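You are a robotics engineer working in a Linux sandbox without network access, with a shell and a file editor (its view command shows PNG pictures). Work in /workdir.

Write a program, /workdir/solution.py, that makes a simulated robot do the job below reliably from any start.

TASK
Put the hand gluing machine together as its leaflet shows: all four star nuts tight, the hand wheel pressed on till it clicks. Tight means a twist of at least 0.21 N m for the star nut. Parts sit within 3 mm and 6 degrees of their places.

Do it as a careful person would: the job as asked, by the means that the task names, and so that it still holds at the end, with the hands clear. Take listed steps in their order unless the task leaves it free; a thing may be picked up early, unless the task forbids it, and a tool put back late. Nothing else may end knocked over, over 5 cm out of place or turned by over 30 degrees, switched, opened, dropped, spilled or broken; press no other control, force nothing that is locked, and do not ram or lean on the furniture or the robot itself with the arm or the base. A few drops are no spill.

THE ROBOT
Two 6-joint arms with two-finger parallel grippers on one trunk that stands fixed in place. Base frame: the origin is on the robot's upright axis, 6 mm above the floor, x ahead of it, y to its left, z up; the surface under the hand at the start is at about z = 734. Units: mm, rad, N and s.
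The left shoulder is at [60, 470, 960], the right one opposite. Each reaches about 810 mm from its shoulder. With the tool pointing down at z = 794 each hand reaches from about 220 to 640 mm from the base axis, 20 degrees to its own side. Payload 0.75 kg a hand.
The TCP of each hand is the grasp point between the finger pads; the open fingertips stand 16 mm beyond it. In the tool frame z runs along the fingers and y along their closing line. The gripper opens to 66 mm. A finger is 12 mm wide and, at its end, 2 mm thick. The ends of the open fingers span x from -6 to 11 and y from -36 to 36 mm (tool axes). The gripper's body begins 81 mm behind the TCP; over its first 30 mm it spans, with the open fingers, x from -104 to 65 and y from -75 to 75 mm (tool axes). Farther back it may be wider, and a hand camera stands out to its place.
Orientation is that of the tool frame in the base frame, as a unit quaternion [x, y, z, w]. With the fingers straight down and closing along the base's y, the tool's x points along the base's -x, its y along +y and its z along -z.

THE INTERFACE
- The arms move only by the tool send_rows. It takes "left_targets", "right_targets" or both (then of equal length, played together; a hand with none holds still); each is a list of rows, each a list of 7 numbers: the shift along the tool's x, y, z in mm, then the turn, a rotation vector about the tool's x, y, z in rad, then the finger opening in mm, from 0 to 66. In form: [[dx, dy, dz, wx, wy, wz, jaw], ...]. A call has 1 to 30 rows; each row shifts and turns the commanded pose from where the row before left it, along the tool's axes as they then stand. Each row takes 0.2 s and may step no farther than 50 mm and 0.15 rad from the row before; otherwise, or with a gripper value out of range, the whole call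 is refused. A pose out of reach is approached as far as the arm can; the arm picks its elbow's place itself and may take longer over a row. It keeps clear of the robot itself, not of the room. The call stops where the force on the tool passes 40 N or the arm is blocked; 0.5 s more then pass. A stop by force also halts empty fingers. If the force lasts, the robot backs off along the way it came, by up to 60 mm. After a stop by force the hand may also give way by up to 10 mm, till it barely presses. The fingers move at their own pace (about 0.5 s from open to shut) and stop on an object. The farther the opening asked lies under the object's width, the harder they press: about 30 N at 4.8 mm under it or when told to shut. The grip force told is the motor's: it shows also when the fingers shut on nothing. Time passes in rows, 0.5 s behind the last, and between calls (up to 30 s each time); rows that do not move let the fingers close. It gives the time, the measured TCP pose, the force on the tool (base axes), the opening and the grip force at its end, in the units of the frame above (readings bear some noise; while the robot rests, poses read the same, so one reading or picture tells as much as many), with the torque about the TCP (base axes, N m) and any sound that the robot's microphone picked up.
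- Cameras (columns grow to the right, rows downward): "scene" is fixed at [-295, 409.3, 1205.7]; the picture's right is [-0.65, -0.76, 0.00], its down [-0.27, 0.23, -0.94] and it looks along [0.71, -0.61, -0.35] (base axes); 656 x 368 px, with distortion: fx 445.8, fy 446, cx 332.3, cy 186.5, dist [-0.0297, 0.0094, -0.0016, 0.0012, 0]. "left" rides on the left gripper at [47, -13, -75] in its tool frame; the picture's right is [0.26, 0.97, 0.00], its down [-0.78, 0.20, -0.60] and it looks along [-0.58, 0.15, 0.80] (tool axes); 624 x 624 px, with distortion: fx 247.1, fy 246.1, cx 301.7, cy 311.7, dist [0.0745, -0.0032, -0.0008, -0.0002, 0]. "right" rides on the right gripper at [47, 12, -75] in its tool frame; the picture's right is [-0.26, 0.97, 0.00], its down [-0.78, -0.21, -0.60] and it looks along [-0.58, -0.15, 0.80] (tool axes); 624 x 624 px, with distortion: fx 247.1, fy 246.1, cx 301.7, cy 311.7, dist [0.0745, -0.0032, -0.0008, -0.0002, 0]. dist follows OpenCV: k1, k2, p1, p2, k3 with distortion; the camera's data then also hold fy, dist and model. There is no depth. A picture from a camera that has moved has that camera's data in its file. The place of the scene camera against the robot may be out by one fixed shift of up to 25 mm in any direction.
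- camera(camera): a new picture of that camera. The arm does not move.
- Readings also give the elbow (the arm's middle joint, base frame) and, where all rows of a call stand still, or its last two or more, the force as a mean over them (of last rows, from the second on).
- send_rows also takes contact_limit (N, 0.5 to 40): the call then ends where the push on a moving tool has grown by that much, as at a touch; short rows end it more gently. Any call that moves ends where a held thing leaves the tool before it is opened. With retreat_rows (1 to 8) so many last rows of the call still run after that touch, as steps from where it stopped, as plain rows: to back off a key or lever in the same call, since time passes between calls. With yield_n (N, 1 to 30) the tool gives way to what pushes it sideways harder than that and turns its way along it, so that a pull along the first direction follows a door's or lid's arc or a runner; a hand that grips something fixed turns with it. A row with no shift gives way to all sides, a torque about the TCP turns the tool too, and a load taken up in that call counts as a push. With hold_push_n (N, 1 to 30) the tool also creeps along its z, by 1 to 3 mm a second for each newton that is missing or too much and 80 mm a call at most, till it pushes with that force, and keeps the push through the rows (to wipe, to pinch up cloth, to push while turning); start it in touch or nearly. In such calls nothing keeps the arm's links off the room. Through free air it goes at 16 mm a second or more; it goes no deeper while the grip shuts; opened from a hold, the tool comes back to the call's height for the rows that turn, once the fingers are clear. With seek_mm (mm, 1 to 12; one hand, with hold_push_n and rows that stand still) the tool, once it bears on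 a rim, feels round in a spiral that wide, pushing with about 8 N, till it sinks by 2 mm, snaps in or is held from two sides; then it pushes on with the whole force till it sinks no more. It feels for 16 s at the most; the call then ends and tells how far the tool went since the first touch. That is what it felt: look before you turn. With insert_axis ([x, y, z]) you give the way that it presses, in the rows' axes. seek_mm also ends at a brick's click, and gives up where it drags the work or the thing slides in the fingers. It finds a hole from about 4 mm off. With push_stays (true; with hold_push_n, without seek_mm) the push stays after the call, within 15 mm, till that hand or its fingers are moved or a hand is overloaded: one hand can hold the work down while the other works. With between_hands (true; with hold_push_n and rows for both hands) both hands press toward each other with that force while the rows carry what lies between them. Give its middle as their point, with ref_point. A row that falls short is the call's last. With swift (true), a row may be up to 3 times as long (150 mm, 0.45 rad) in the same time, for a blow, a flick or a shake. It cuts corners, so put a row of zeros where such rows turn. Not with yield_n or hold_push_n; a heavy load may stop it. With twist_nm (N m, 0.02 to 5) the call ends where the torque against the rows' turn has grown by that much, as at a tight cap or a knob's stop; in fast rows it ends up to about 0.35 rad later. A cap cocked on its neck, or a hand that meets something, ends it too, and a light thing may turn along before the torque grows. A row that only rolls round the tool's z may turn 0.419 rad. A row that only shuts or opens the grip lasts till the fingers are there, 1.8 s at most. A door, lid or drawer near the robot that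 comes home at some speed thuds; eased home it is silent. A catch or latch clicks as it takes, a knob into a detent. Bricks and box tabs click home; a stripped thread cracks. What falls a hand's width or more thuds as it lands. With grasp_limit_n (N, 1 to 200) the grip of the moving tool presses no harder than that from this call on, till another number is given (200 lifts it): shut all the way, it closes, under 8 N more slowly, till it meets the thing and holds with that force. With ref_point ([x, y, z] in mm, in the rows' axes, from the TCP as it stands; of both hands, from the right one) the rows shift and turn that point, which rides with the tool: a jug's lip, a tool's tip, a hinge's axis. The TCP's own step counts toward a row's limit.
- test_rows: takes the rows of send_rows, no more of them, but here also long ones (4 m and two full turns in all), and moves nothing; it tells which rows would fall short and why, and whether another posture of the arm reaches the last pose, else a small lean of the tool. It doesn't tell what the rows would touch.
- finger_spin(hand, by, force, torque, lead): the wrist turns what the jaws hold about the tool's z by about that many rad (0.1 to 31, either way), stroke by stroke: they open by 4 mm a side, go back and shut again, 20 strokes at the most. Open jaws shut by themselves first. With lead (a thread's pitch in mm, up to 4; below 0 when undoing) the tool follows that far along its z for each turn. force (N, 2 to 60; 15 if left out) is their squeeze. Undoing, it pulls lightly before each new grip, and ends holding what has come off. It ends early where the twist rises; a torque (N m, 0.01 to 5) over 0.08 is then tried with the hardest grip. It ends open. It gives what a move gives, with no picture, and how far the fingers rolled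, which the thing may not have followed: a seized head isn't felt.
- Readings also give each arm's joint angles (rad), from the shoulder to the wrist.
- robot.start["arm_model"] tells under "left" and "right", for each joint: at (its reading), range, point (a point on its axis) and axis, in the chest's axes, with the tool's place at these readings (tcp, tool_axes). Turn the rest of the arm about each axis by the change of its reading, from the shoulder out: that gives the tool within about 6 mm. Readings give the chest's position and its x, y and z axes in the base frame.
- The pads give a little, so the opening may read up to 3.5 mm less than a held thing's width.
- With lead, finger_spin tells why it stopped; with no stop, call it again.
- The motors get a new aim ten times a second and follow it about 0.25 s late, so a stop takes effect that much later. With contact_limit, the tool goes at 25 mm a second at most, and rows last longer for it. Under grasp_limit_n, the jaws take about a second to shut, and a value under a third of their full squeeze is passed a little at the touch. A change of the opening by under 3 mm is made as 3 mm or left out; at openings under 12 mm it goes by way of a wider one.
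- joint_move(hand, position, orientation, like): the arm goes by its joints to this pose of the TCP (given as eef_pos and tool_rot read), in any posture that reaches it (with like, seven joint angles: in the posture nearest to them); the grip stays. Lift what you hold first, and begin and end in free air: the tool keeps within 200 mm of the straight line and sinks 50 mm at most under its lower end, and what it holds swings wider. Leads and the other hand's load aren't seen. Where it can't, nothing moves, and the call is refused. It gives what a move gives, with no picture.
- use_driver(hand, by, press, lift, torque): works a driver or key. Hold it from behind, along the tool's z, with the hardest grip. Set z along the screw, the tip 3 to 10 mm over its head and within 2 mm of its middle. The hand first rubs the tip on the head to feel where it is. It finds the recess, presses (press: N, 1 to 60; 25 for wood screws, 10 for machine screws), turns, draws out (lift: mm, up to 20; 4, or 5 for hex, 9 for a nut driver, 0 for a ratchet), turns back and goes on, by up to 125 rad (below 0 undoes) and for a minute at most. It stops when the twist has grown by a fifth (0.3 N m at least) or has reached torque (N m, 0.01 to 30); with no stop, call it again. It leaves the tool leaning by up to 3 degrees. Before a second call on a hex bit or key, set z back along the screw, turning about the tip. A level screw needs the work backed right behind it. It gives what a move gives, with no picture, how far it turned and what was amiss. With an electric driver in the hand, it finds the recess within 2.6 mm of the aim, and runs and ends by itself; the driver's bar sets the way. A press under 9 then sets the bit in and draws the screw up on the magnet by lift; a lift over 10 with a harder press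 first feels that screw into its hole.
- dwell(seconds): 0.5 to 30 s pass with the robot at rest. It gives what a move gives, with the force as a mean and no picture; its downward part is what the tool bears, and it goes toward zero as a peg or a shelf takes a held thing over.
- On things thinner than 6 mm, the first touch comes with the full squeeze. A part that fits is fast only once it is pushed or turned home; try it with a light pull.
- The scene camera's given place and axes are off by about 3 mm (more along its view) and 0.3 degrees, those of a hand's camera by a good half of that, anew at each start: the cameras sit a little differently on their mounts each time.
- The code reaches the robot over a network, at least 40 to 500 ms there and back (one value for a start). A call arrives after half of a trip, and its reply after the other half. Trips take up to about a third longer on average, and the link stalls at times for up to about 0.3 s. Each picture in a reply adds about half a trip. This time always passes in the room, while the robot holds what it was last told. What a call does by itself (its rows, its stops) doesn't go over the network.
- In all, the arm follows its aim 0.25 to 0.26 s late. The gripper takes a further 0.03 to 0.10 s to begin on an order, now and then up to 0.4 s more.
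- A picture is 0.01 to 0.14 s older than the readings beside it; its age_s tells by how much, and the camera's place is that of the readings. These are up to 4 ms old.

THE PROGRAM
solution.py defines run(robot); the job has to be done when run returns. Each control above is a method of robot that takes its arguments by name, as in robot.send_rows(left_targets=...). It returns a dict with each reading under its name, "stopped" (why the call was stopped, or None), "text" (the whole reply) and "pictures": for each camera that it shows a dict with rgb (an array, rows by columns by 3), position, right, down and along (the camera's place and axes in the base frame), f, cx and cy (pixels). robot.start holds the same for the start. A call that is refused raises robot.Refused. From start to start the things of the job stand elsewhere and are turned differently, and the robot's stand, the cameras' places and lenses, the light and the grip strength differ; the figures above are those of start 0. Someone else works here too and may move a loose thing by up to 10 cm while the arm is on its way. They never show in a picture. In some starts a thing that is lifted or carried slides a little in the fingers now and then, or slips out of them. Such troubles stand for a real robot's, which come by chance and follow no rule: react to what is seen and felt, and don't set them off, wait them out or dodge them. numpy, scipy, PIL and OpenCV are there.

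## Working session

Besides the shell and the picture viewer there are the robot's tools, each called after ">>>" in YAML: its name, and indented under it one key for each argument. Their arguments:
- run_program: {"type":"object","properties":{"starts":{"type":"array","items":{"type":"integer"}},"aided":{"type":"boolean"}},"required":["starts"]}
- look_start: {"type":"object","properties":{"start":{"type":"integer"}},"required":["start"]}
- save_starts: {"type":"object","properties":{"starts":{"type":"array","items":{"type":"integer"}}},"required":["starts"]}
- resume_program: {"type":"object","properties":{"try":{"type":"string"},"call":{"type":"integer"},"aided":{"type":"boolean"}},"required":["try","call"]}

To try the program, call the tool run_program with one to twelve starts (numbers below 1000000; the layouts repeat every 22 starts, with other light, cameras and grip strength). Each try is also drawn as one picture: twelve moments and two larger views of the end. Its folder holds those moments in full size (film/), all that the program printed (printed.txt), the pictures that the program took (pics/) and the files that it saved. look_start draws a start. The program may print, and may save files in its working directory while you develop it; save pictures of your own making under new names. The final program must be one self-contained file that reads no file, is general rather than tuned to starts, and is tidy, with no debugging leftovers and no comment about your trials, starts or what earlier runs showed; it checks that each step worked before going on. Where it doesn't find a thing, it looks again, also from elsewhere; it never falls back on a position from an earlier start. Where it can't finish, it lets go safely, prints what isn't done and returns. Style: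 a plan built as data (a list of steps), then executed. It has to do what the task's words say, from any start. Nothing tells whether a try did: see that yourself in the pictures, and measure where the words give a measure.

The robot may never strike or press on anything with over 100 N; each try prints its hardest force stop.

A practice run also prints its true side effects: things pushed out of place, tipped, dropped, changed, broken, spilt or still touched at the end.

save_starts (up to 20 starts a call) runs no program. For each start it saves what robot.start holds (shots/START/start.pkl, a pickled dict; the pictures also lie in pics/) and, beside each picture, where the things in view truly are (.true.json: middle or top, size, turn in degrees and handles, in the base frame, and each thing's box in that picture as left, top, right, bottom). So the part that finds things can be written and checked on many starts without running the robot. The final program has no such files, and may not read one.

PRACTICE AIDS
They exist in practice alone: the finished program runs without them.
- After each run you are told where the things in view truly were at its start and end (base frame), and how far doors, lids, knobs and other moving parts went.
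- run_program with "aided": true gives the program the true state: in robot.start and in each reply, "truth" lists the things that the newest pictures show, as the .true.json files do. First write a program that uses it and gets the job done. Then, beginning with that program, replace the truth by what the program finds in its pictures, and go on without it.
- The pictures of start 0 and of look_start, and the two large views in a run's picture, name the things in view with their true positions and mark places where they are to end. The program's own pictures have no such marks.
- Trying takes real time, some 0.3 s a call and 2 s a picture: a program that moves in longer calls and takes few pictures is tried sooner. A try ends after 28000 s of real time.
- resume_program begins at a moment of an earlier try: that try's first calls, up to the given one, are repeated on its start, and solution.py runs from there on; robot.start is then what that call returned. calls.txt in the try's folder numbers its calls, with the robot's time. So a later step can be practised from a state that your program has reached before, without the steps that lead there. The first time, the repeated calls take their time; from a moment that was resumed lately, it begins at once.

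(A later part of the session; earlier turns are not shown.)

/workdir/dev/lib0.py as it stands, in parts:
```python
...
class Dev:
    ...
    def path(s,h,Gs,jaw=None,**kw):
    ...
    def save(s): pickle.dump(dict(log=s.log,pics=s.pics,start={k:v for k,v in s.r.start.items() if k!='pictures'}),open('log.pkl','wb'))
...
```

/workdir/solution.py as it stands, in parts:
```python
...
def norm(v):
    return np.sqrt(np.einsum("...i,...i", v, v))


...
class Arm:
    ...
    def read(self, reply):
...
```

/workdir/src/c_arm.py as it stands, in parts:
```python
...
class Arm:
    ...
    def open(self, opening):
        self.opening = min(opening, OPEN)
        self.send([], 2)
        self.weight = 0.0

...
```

View /tmp/a.png

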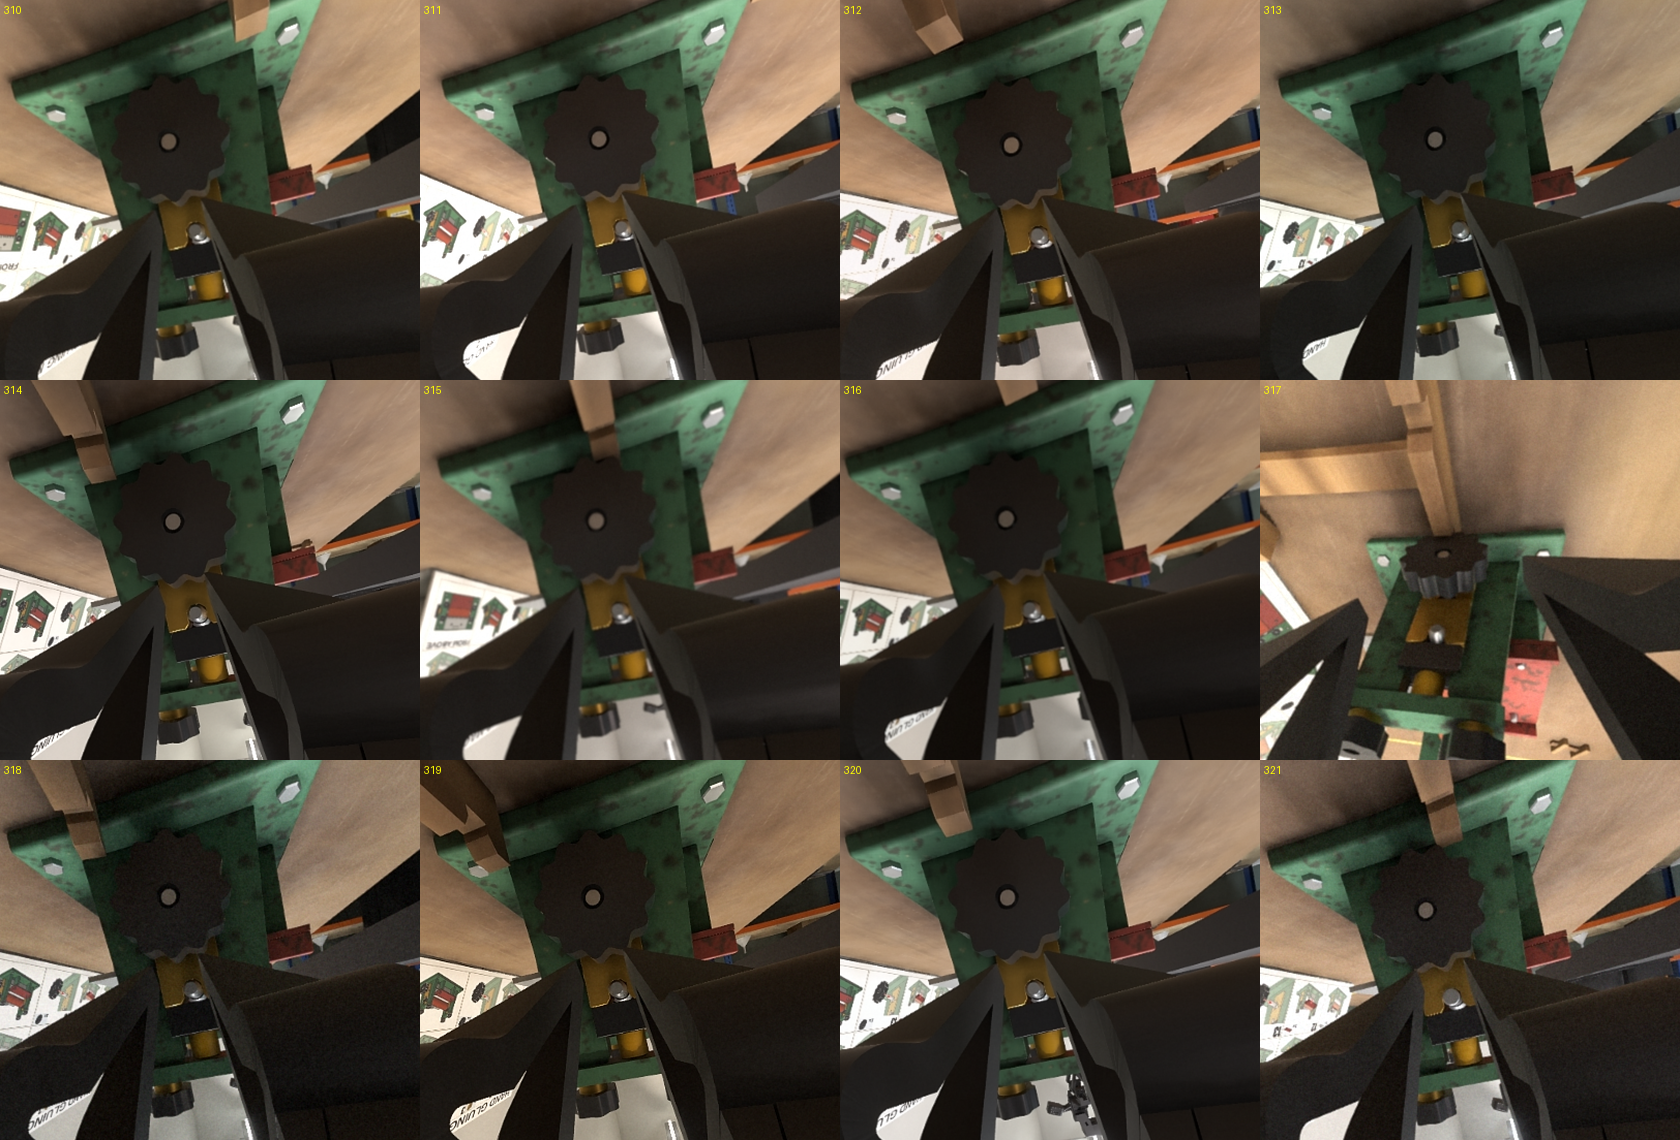

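```bash
cd /workdir; sed -n 55,135p src/e_models.py; sed -n 196,256p src/h_work.py; sed -n 326,351p src/h_work.py; tail -n 32 runs/039_start317/calls.txt; ls runs/039_start317/pics/*.png | sed 's/.*\///' | sort -n | tail -n 12
```

```text
    def turns(self):
        """The turns after which it fits just as well."""
        pivot = self.shape.middle * Z
        return np.array([pose(pivot, 2 * np.pi * k / self.folds * Z) @ pose(turn=2 * np.pi * n / self.rolls * Y) @ pose(-pivot)
                         for k in range(self.folds) for n in range(self.rolls)])

    def rests(self):
        """The different poses in which it lies firmly on a level top, the most upright one first."""
        faces = ConvexHull(self.shape.corners).equations
        centre = np.average([s.mean(0) for s in self.shape.solids], 0, [ConvexHull(s).volume for s in self.shape.solids])
        heights, found = -(faces[:, :3] @ centre + faces[:, 3]), []
        for face, height in zip(faces, heights):
            rest = pose(-face[3] * Z, swing(-face[:3], Z))
            plumbs = centre + height * (face[:3] + 0.12 * np.vstack([rest[:2, :3], -rest[:2, :3]]))
            firm = (plumbs @ faces[:, :3].T + faces[:, 3]).max() < 0.01
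            if firm and all((self.turns[:, :3, :3] @ rest[2, :3] @ other[2, :3]).max() < 0.99 for other in found):
                found.append(rest)
        return sorted(found, key=lambda rest: -self.uprightness(rest))

    def uprightness(self, place):
        return (place @ self.turns)[:, 2, 2].max()


def pinches(axes, width, xs=(0,), ys=(0,), zs=(0,), handicap=0.0):
    """Pinches on a grid of points; the farther from the first of them, the less they are liked."""
    points = np.array(list(itertools.product(xs, ys, zs)), float)
    return [(point, axis, width, handicap + 0.04 * norm(point - points[0])) for axis in axes for point in points]


GREEN, YELLOW, RED, GREY = [0], [1], [2], [3]
ASIDE, FINELY = (sorted(range(-30, 31, step), key=abs) for step in (10, 5))
CRADLE = (*mirrored(box(62, (76, 92), (-27, 4)), "y"), box(11, 78, (-27, -20)))
BATTENS = (box(30, 45, (-12, 0)),)
PLATFORM = box((-150, 180), 610, (772, 835))
LEAFLET_WIDTH, LEAFLET_HEIGHT = 420, 275

FRAME = frame_shape()
TROUGH = Kind("trough", 1, Shape(mirrored(box((27.4, 29.8), 69.7, (0, 35.7)), "x")
                                 + mirrored(box(29.8, (67.3, 69.7), (0, 35.7)), "y") + [box(29, 69, (0, 2))]),
              GREY, pinches([X], 59.6, ys=FINELY, zs=[31]) + pinches([X], 2.6, [28.5], FINELY, (28, 30), 0.5)
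              + pinches([Y], 2.6, (0, -10, 10), [68.5], [27], 6) + pinches([X], 59.6, ys=(0, -45, 45), zs=[12], handicap=3), folds=2)
COMB = Kind("stripper comb", 1, comb_shape(), GREY,
            pinches([X], 11, [14], (0, -8, 8), [12]) + pinches([X], 11, [14], (0, -8, 8), [14.5], 0.8)
            + pinches([Y], 31.2, [14], zs=(12, 14.5), handicap=1),
            raised=12, holder=BATTENS, weight=2)
RUBBER = Kind("rubber roller", 1, Shape(roller_solids(97.8)), RED, pinches([X], 40, ys=ASIDE),
              folds=2, rolls=24, raised=27, holder=CRADLE, weight=2.5)
PLATE = Kind("feed plate", 1, Shape([box((-23, 34), 63.9, (0, 4.1))] + mirrored(box((-23, 22), (59.4, 63.9), (4, 17.7)), "y"),
                                    [(np.array([0, y, 4.1]), Z, 4.3) for y in (-45, 45)]),
             RED, pinches([Y], 4.5, (0, -8, -16), [-61.6], [12]) + pinches([Y], 4.5, (0, -8, -16), [61.6], [12]),
             raised=12, holder=BATTENS, weight=2.5)
STEEL = Kind("steel roller", 1, Shape(roller_solids(123.7) + [along_y([(-97, 4.9), (-99.7, 8), (-102.8, 8)])]),
             GREY, pinches([X], 40, ys=FINELY), rolls=24, raised=27, holder=CRADLE, proof=0.48, weight=5)
BAR = Kind("bridge bar", 2, Shape([np.vstack([box(42.9, 7, (0, 9.6)), box(38.9, 11, (0, 9.6))])],
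                                  [(np.array([x, 0, z]), way, 4.6) for x in (-29, 29) for z, way in ((0, -Z), (9.6, Z))]),
           GREEN, pinches([Y], 22, ASIDE, zs=(6.5, 8)), folds=2, rolls=2, proof=0.58)
SPRING = Kind("rubber spring", 2, Shape([turned([(0.5, 8.95), (15.3, 8.95)], sides=24)], [(0.8 * Z, -Z, 4.45), (15 * Z, Z, 4.45)]),
              YELLOW, pinches([X], 18, zs=(9, 12)), folds=24, rolls=2, grip=5)
BLOCK = Kind("bearing block", 4, block_shape(), YELLOW,
             pinches([Y], 22.8, (0, -9, 9), zs=(23, 14)) + pinches([X], 35.4, ys=(-8, 8), zs=(22, 32), handicap=1),
             folds=2, proof=0.42)
WHEEL = Kind("hand wheel", 1, Shape([s[:, [0, 2, 1]] for s in lobes(12, 23.8, 27.7, -7, 7)] + [along_y([(0, 12), (15, 12)])],
                                    [(-7 * Y, -Y, 5.4), (15 * Y, Y, 5.4)]),
             GREY + YELLOW, pinches([X], 55.4) + pinches(rot(np.outer([-10, 10], DEG * Y)) @ X, 55, handicap=3),
             rolls=12, raised=34, holder=(box(34, 15, (-34, -15)),), proof=0.37)
PAD = Kind("pressure pad", 2, Shape([box(12.9, 8.1, (0, 17.6)), turned([(17, 4.1), (24, 4.1), (27, 2.6)], sides=12)]
                                    + mirrored(box(17.7, (7.65, 11.4), (0, 17.6)), "y")),
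           GREY, pinches([Y], 22.8, (0, -9, 9), zs=(9, 13)) + pinches([X], 35.4, ys=(-8, 8), zs=[11], handicap=1),
           folds=2)
NUT = Kind("star nut", 4, Shape(lobes(7, 13, 14.9, 6.4, 18) + [turned([(0, 8.4), (7, 8.4)])], [(18 * Z, Z, 4.15)]),
           GREY, pinches([X], 29, zs=(10, 14)), folds=7, proof=0.55)
KINDS = [TROUGH, COMB, RUBBER, PLATE, STEEL, BAR, SPRING, BLOCK, WHEEL, PAD, NUT]


@dataclass
class Step:
    """One part to be fitted.  Places are in the axes of the machine's frame."""

                break
        self.let_go(shifted(move.target, difference(self.tool @ self.held, move.target)[:3] * [1, 1, 0]), PICK_SPARE + 3, 45)
        self.measure(thing, [self.picture()])

    def line_up(self, move):
        """Brings the held part just before the mouth of its seat; returns the seat as seen from this arm."""
        frame, step = self.bench.frame, move.step
        seat, way, aside = inv(frame) @ move.target, np.array(step.way), step.aside * X
        stops = [step.start * way + aside, max(step.entry + 12, move.mouth + 4) * way + aside, (move.mouth + 4) * way]
        self.travel(self.tool_for(frame @ shifted(seat, stops[0])))
        self.load.pose = shifted(move.target, step.drops[0] * self.bench.way(step))
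        for ahead in (stops, []):
            picture = self.picture()
            if not (self.measure_load(picture) and self.can_place(move)):
                raise Trouble(f"the {step.kind.name} has slid too far in the fingers")
            frame = self.sighted_frame(picture, frame, step.seat + step.entry * way)
            for tool in [self.tool_for(frame @ shifted(seat, stop)) for stop in ahead]:
                self.line(tool, 12)
                self.way_out.insert(0, tool)
        self.way_out.insert(0, self.tool_for(frame @ shifted(seat, stops[-1])))
        return frame @ seat

    def can_place(self, move):
        """Whether the hand, holding the part as it does now, still has reach and room to put it in its place."""
        slide = norm(apply(self.held @ move.grasp.tools, HAND_CORNERS) - HAND_CORNERS).max()
        last = shifted(move.target, move.drop * (self.bench.way(move.step) if move.step else Z))[None]
        return slide < 9 or holds(self.chain, self.bench.terrain(), last, self.hold(), RELEASE_SPARE, Z).min() < move.cost + 4

    def insert(self, move, target):
        """Feeds the held part in till it can be let go, feeling round for the way where it sticks."""
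        def height():
            return (apply(self.tool, self.held[:3, 3]) - target[:3, 3]) @ way

        step, way, end = move.step, self.bench.way(move.step), move.drop
        across = np.linalg.svd(way[None])[2][1:]
        for n, radius in enumerate([0, *np.linspace(1.2, 3.5, 11)]):
            nudged = shifted(target, radius * np.array([np.cos(2.4 * n), np.sin(2.4 * n)]) @ across)
            if height() > step.entry - 3.5:
                poised = shifted(nudged, np.clip(height(), move.mouth + 2, move.mouth + 4) * way)
                self.settle(poised @ inv(self.held), self.held[:3, 3], 0.6 + 1.4 * abs(way))
            lag, gain = 2 * (n > 0), np.inf
            for k in range(20):
                if height() < end + 1.2 or (lag > 3.5 and gain < 1.5):
                    break
                before, stride = height(), 16 if k and lag < 2 else 7.5
                lag = self.advance(shifted(nudged, max(before - stride, end - 2.5) * way), way, stride / 2)
                gain = before - height()
                log("    insert %d" % n, "lag %.1f at %.1f" % (lag, height()), mm(difference(inv(target) @ self.tool @ self.held, np.eye(4))))  #DEV
            if height() < (end + 2.2 if n < 3 else max(end + 4, step.caught)):
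                return
        raise Trouble(f"the {step.kind.name} stuck on its way in")

    def put_in(self, move):
        """Feeds the held part into its seat and lets go."""
        step, target = move.step, self.line_up(move)
        self.insert(move, target)
        if step.play < 2 or move.drop > step.entry - 3:
            self.settle(shifted(target, max(move.drop, 1) * Z) @ inv(self.held), self.held[:3, 3], (0.8, 0.7, 1.5), 4)
        self.listen(move.thing)
        self.let_go(shifted(move.target, step.drops[0] * self.bench.way(step)), move.grasp.widths - self.width + RELEASE_SPARE, 30)

    def press(self, move):
        """Pushes the wheel along its shaft with the fingertips, harder and harder till it clicks."""
        thing, way = move.thing, self.bench.way(move.step)
        self.opening, self.sounds = move.grasp.widths, ""
        self.travel(shifted(move.origin, 14 * way) @ move.grasp.tools)
        tool = self.sighted_frame(self.picture(), self.bench.frame, move.step.seat) @ inv(self.bench.frame) @ move.target @ move.grasp.tools
        self.line(shifted(tool, (move.drop + 4) * way))
        self.settle(shifted(tool, (move.drop + 4) * way), PADS, (1.5, 1.5, 1.5), 3)
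        with contextlib.suppress(Stopped):
            self.line(tool, 6, free=False)
            steered = tool
            for force in range(4, 41, 3):
                goal = self.chain.inverse(steered)[0] - self.give(self.angles, force * way)
                self.follow(np.linspace(self.goal, goal, 3)[1:], free=False)
                self.listen(thing)
                stray = apply(self.tool, TIPS) - apply(tool, TIPS)
                log("   press", force, inv(self.bench.frame)[:3, :3] @ stray, self.reply[self.name + "_force"], "%.0f" % norm(difference(self.aim, read_tool(self.reply, self.name))[:3]), thing.clicked)  #DEV
                if thing.clicked or self.adrift or norm(stray) > move.drop + 12:
                    break
                steered = shifted(steered, (stray @ way * way - stray) / 2)
        self.relax()
        self.line(shifted(tool, (move.drop + 14) * way))
        self.rise(35)
        if not thing.clicked:
            raise Trouble("the hand wheel did not click")
        thing.pose = move.target
1184 2297.9 s send_rows
1185 2298.2 s camera
1186 2306.0 s send_rows
1187 2307.0 s send_rows
1188 2309.8 s send_rows
1189 2310.1 s camera
1190 2311.6 s send_rows
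1191 2312.6 s send_rows
1192 2314.4 s send_rows
1193 2315.7 s send_rows
1194 2316.9 s send_rows
1195 2318.1 s send_rows
1196 2319.3 s send_rows
1197 2320.5 s send_rows
1198 2321.7 s send_rows
1199 2322.9 s send_rows
1200 2324.1 s send_rows
1201 2325.3 s send_rows
1202 2326.5 s send_rows
1203 2327.5 s send_rows
1204 2329.1 s send_rows
1205 2331.0 s send_rows
1206 2331.3 s camera
1207 2338.4 s send_rows
1208 2340.0 s send_rows
1209 2340.3 s camera
1210 2343.9 s send_rows
1211 2344.2 s camera
1212 2347.4 s send_rows
1213 2350.2 s send_rows
1214 2350.6 s camera
1215 2356.8 s send_rows
1219_right.png
1222_right.png
1224_right.png
1229_right.png
1232_right.png
1236_right.png
1252_right.png
1257_right.png
1274_right.png
1277_right.png
1279_right.png
1282_right.png
```

```bash
cd /workdir; cat > /tmp/e.py <<'E'
import glob,sys,os
from PIL import Image,ImageDraw
W=Image.new('RGB',(6*280,5*280))
fs=[]
for s,a in((320,slice(-30,-12)),(317,slice(-12,None))):
    fs+=[(s,f) for f in sorted(glob.glob(f'/workdir/runs/039_start{s}/pics/*.png'),key=lambda p:int(os.path.basename(p).split('_')[0]))[a]]
for i,(s,f) in enumerate(fs):
    im=Image.open(f).convert('RGB')
    w,h=im.size
    im=im.crop((int(w*.15),int(h*.05),int(w*.85),int(h*.75))).resize((280,280),Image.LANCZOS)
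    ImageDraw.Draw(im).text((4,4),f'{s} {os.path.basename(f)}',fill='yellow')
    W.paste(im,(i%6*280,i//6*280))
W.save('/tmp/a.png')
E
rm -f /tmp/a.png; python /tmp/e.py
```

```text
(no output)
```

View /tmp/a.png

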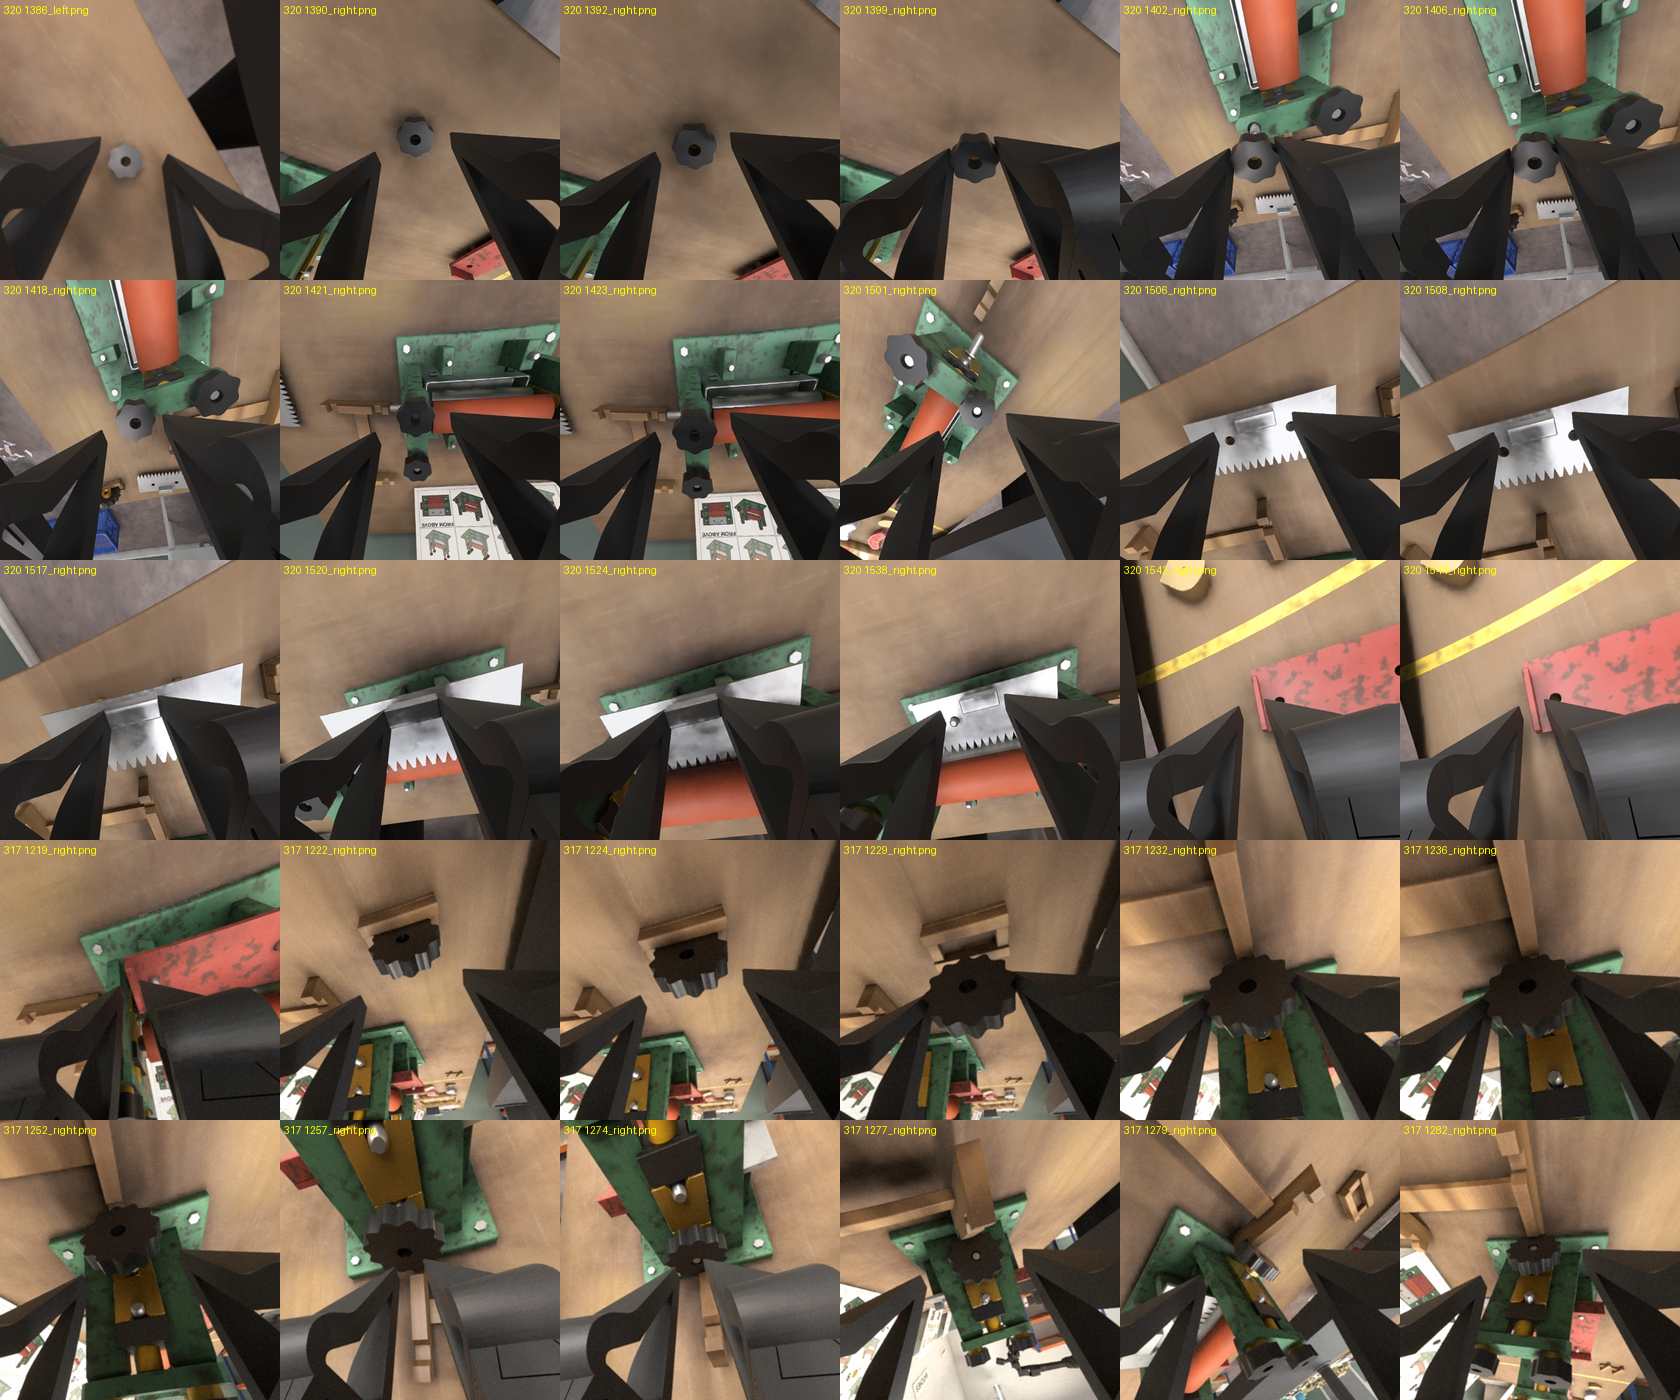

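```bash
cd /workdir; cat > /tmp/e.py <<'E'
import numpy as np
from scipy.optimize import least_squares
order="tro ste rub blo blo pad spr bar blo blo pad spr bar pla com nut".split()
D={310:"429 -354 762 91;430 -364 791 -179;429 -352 831 -180;430 -437 819 -90;430 -437 778 -89;428 -269 852 91;427 -269 865 130;429 -268 879 91;428 -269 819 -90;429 -269 778 -89;430 -437 852 91;430 -437 865 10;429 -436 879 91;381 -354 814 -89;477 -353 814 90;401 -437 893 143",
311:"439 -162 772 80;437 -172 801 169;439 -160 842 169;423 -244 789 79;454 -78 829 -100;455 -79 863 -100;454 -79 876 38;424 -243 889 -101;454 -78 789 -101;424 -243 829 79;424 -243 863 79;423 -243 876 -87;455 -79 889 -101;392 -153 824 -101;487 -170 824 80;395 -239 903 131",
312:"466 -221 775 79;464 -232 804 -11;466 -220 844 169;450 -303 791 79;483 -138 791 -101;450 -303 865 -102;482 -137 878 150;449 -303 892 79;482 -138 832 79;450 -303 832 79;482 -137 865 -101;450 -302 878 -119;482 -137 892 -101;418 -211 827 -101;513 -230 827 79;511 -144 906 -178",
313:"428 -204 777 -90;429 -215 806 0;429 -205 846 -180;428 -119 833 90;430 -288 793 -90;428 -120 867 -90;428 -120 880 102;429 -118 894 90;429 -119 793 -90;429 -288 833 90;429 -288 867 90;428 -288 880 13;429 -287 894 90;380 -203 829 -90;477 -204 829 90;400 -119 908 91",
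314:"466 -119 768 -87;467 -131 797 2;468 -121 837 -178;464 -36 825 -88;470 -204 784 -88;470 -204 858 93;464 -36 871 151;471 -203 885 -88;463 -36 784 92;471 -204 825 92;463 -36 858 92;470 -204 871 -157;464 -37 885 -88;418 -121 820 -88;515 -119 820 92;499 -203 899 -2",
315:"472 -243 776 -83;475 -253 805 7;474 -243 846 -173;463 -158 833 -83;483 -326 792 -83;483 -326 867 97;483 -326 879 -146;463 -158 893 97;463 -158 792 -83;483 -325 833 97;462 -158 867 97;462 -158 879 115;484 -325 893 -83;425 -248 828 -83;522 -236 828 97;434 -162 907 -126",
316:"452 -242 761 -94;452 -252 790 -4;453 -243 831 176;447 -325 777 86;448 -325 818 86;447 -324 852 86;458 -157 864 -114;448 -324 878 86;459 -157 777 -94;458 -157 818 -93;458 -157 852 86;447 -325 864 167;459 -157 878 -94;405 -238 813 -94;501 -245 813 86;487 -159 892 -60",
317:"414 -190 769 -96;413 -204 799 -7;414 -191 839 174;405 -273 826 84;405 -273 786 83;423 -106 860 84;423 -107 873 -42;424 -105 886 -96;424 -105 786 -96;423 -105 826 -96;405 -272 860 -96;405 -273 873 -71;406 -273 886 84;367 -184 821 -96;463 -195 821 84;452 -109 900 -10",
318:"435 -364 761 91;436 -375 790 1;437 -365 830 -179;435 -280 818 -89;437 -448 777 -89;434 -280 851 -89;435 -280 864 -83;435 -280 878 91;437 -449 818 -89;434 -280 777 91;437 -448 851 -89;438 -448 864 119;438 -448 878 91;387 -364 813 -89;484 -363 813 91;463 -280 892 34",
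319:"449 -198 760 -92;450 -209 789 -2;450 -198 830 178;447 -282 776 -92;452 -114 817 88;446 -282 851 88;446 -282 863 -53;447 -282 877 88;453 -113 776 -92;447 -282 817 88;453 -113 851 88;453 -113 863 -45;452 -114 877 88;401 -197 812 -92;498 -200 812 88;424 -113 891 142",
320:"453 -104 769 102;457 -114 798 12;455 -104 838 -169;471 -186 825 101;438 -21 825 102;437 -21 859 -79;437 -21 872 155;470 -185 886 -78;437 -21 785 -78;471 -186 785 -78;471 -185 859 -79;470 -185 872 169;437 -22 886 101;406 -114 821 -78;442 -192 900 -67;499 -180 900 -12",
321:"501 -90 771 -82;502 -100 800 8;501 -89 841 -172;489 -5 828 98;513 -172 828 -82;489 -6 862 98;513 -173 875 -14;512 -173 888 98;489 -5 788 -82;513 -173 788 -82;513 -173 862 98;489 -5 875 -151;489 -6 888 -82;452 -95 823 -82;548 -82 823 98;484 -176 902 151"}
N=dict(tro=[(0,0,29.25)],ste=[(0,-13,58.7)],rub=[(0,0,99.7)],blo=[(0,y,z) for y in(84,-84) for z in(45.7,86.7)],pad=[(0,y,120.5) for y in(84,-84)],spr=[(0,y,133) for y in(84,-84)],bar=[(0,y,146.8) for y in(84,-84)],nut=[(x,y,161) for x in(29,-29) for y in(84,-84)],pla=[(-48.5,0,81)],com=[(48,0,81)])
for s,t in D.items():
    A=np.array([[float(v) for v in r.split()] for r in t.split(';')]);o=list(order)
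    if s==320:o[14]='nut'
    def res(p):
        c,n=np.cos(p[3]),np.sin(p[3]);L=(A[:,:3]-p[:3])@np.array([[c,-n,0],[n,c,0],[0,0,1]])
        return np.array([min((l-np.array(q) for q in N[k]),key=np.linalg.norm) for k,l in zip(o,L)])
    p=least_squares(lambda p:res(p).ravel(),np.r_[A[0,:3]-[0,0,29],np.radians((A[0,3]+45)%90-45)]).x
    r=np.linalg.norm(res(p),axis=1);a=[abs((v-np.degrees(p[3])+45)%90-45) for k,v in zip(o,A[:,3]) if k not in('nut','spr')]
    print(s,'worst %.1f mm (%s)'%(r.max(),o[r.argmax()]),'worst turn %.1f deg'%max(a),'nut dz %.1f'%res(p)[-1,2])
E
python /tmp/e.py; sed -n 1,30p src/e_models.py; grep -n "^TIGHT\|TIGHT =" solution.py
```

```text
310 worst 2.0 mm (ste) worst turn 0.6 deg nut dz -0.2
311 worst 1.8 mm (ste) worst turn 0.6 deg nut dz -0.6
312 worst 1.1 mm (ste) worst turn 0.9 deg nut dz -0.2
313 worst 1.7 mm (rub) worst turn 0.1 deg nut dz -0.1
314 worst 1.9 mm (ste) worst turn 0.8 deg nut dz -0.2
315 worst 1.8 mm (ste) worst turn 0.0 deg nut dz -0.4
316 worst 2.0 mm (rub) worst turn 0.8 deg nut dz -0.4
317 worst 1.7 mm (ste) worst turn 0.8 deg nut dz -0.7
318 worst 2.0 mm (ste) worst turn 0.0 deg nut dz -0.2
319 worst 1.9 mm (ste) worst turn 0.0 deg nut dz -0.4
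320 worst 2.2 mm (ste) worst turn 0.5 deg nut dz 0.0
321 worst 1.9 mm (ste) worst turn 0.1 deg nut dz -0.6
from d_calib import *
# ---------------------------------------------------------------- the machine and its parts
# In each model x runs from the machine's front to its back, y along the rollers and z up.

def frame_shape():
    def pin(x, y):
        return turned([(71, 3.9), (81, 3.9), (84, 2.5)], x, y, 12)

    post = stacked(((13.5, 50.1), (77.05, 90.85), 9.6), ((13.5, 40.6), (77.05, 90.85), 138.1),
                   ((17.2, 40.6), (78.95, 88.95), 142.2))
    fourfold = [post, turned([(141, 3.7), (165.3, 3.7), (166.3, 2.9)], 29, 84, 12), box((30.6, 36.7), (50.2, 62), (9, 19))]
    twofold = [box(14, (77.05, 90.85), (9, 25.8)), box((-67.5, -40.6), (38.4, 51.4), (9, 72.1)), pin(-54, 45),
               box((40.5, 67.6), (21.6, 34.4), (9, 72.1)), pin(54, 28)]
    return Shape([box(79, 109, (0, 10.6))] + [s for solid in fourfold for s in mirrored(solid, "xy")]
                 + [s for solid in twofold for s in mirrored(solid, "y")], step=3.0)


def block_shape():
    def horn(x, y):
        return stacked(((3.5, x), y, 28.3), ((6.4, x), y, 31.4), ((6.4, x), y, 38.2), ((7.9, x), y, 41))

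    flange = (7.65, 11.4)
    return Shape([box(12.9, 8.1, (0.5, 28.4))] + mirrored(box(17.7, flange, (0.5, 28.4)), "y")
                 + mirrored(horn(17.7, flange), "xy") + mirrored(horn(12.9, 8.1), "x"))


def roller_solids(end):
    return [along_y([(-63.7, 20), (63.7, 20)]), along_y([(-72, 4.9), (-69.3, 8), (69.3, 8), (72, 4.9)]),
            along_y([(-end, 3.9), (1.5 - end, 4.9), (97.8, 4.9)])]

1704:TIGHT = 0.39                # the twist, as read with the wrist's friction, that leaves a nut well over 0.21 N m
```

```bash
cd /workdir; sed -n 1,40p solution.py; grep -n "#" solution.py | grep -v -- "-----" | cut -c1-190; grep -n "print(" solution.py; python - <<'E'
import ast,re,collections
s=open('/workdir/solution.py').read();t=ast.parse(s)
c=collections.Counter(re.findall(r'[A-Za-z_]\w*',s))
names=set()
for n in ast.walk(t):
    if isinstance(n,(ast.FunctionDef,ast.ClassDef)):names.add(n.name)
    elif isinstance(n,ast.Name) and isinstance(n.ctx,ast.Store):names.add(n.id)
    elif isinstance(n,ast.Attribute) and isinstance(n.ctx,ast.Store):names.add(n.attr)
    elif isinstance(n,ast.alias):names.add(n.asname or n.name)
print('used once:',[n for n in names if c[n]==1]);print('longest line',max(map(len,s.splitlines())))
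E
```

```text
"""Puts the hand gluing machine together, step by step as its leaflet shows.

The arms first calibrate themselves on their own pictures.  Every thing is then found and
measured by fitting a model of it to the pictures, and the steps of PLAN are carried out,
each one checked before the next begins.  Units: mm, rad, N, s.
"""
import contextlib
import functools
import itertools
import operator
from dataclasses import dataclass

import cv2
import numpy as np
from scipy.ndimage import gaussian_filter
from scipy.spatial import ConvexHull
from scipy.spatial.transform import Rotation

X, Y, Z = np.eye(3)
DEG = np.pi / 180
OPEN = 66.0
FULL_GRIP = 200


class Trouble(Exception):
    """Something did not go as planned; the step may be tried again."""


# ---------------------------------------------------------------- poses

def rot(vector):
    return Rotation.from_rotvec(np.array(vector, float)).as_matrix()


def rotvec(matrix):
    return Rotation.from_matrix(matrix[..., :3, :3].copy()).as_rotvec()


def pose(place=(0, 0, 0), turn=(0, 0, 0)):
    """A 4 x 4 pose from a place and a rotation vector or matrix."""
113:        self.strength = 17.3    # the moment that the shoulder is trusted to lift
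114:        self.berth = 6          # how far the hand had better keep from the robot's body
491:STIFFNESS = np.array([155, 160, 160, 75, 75, 20])   # of the joints, in N m per rad
720:# In each model x runs from the machine's front to its back, y along the rollers and z up.
764:    pinches: list       # each a point between the pads, the closing line, the width there and a handicap
765:    folds: int = 1      # it fits in this many ways round its z
766:    rolls: int = 1      # and in this many round its y
767:    raised: float = 0   # height of its origin over the bench, as supplied
768:    holder: tuple = ()  # the solids of what it is supplied on
769:    proof: float = 0.5  # the score of a fit that proves it is there
856:    entry: float            # how far from its seat the part first meets what guides it
857:    start: float            # how far from its seat the straight way in begins
858:    drops: tuple            # how far from its seat the hand may let go; the first is best
859:    aside: float = 0        # its shift along x while it passes the rollers
860:    play: float = 2.6       # how far off its seat it may end along y
861:    shuts_in: bool = False  # from this step on the machine is in the way of parts behind it
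862:    way: tuple = (0, 0, 1)  # the direction that it comes from
863:    drive: str = ""         # how it is driven home, if it does not slide there by itself
893:LYING = np.array([10, 10, 1.5, 0.003, 0.003, 0.3])  # the slack in the pose of a thing that lies on the bench
894:FREE = np.array([6, 6, 6, 0.2, 0.2, 0.2])           # and of one that may lie anyhow
1338:PICK_SPARE, RELEASE_SPARE = 11, 8   # how much wider than a part the fingers open, at the least
1339:TURNING_OPENING = 42                # how far they open to turn back round a nut
1344:    tools: np.ndarray   # the tool's poses in the part's axes
1347:    rough: bool = False  # the part will shift and turn as the fingers shut
1459:    drop: float = 0     # how far short of the target the hand lets go
1460:    step: Step = None   # the step that it serves; none if it only sets the part down
1493:AWKWARD = 7     # a cost from which on other ways are looked for
1697:PADS = np.array([3.5, 0, 9])                        # the middle of the finger pads, in the tool's axes
1698:TIPS = np.array([4.5, 0, 16])                       # and that of the fingertips
1699:SNUG = np.array([2, 0.7, 2, 0.015, 0.06, 0.015])    # the slack in the pose of a part that is pinched squarely,
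1700:SLID = np.array([7, 0.7, 7, 0.02, 0.35, 0.02])      # of one that has slid in the fingers,
1701:ASKEW = np.array([6, 2, 6, 0.3, 0.3, 0.4])          # and of one that is held anyhow
1702:LEAD = 0.2                  # how far a nut sinks per rad
1703:NOTCH = np.pi / NUT.folds   # the turn after which the fingers fit a nut again
1704:TIGHT = 0.39                # the twist, as read with the wrist's friction, that leaves a nut well over 0.21 N m
1713:        self.load = None        # the part in the fingers,
1714:        self.held = np.eye(4)   # its pose in the tool's axes,
1715:        self.hold_width = 0.0   # and the opening at which it was last seen there
1716:        self.way_out = []       # near a seat, the tool's poses from there back into free air
2033:SURVEY = {  # places of the hand, with yaw, pitch and roll in degrees
2053:        self.steps = list(PLAN)     # those still to be done
2054:        self.worker = None          # the arm that moved last
2055:        self.tries = 0              # the number of moves that this step has taken so far,
2056:        self.failed = []            # and those that went wrong
2288:                print(f"{step.kind.name} {step.where}: {trouble}")
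2314:        print("Stopping:", trouble)
2318:        print(f"Not done: {step.kind.name} {step.where}")
2320:        print("The machine is put together.")
used once: ['run', '__getitem__']
longest line 140
```

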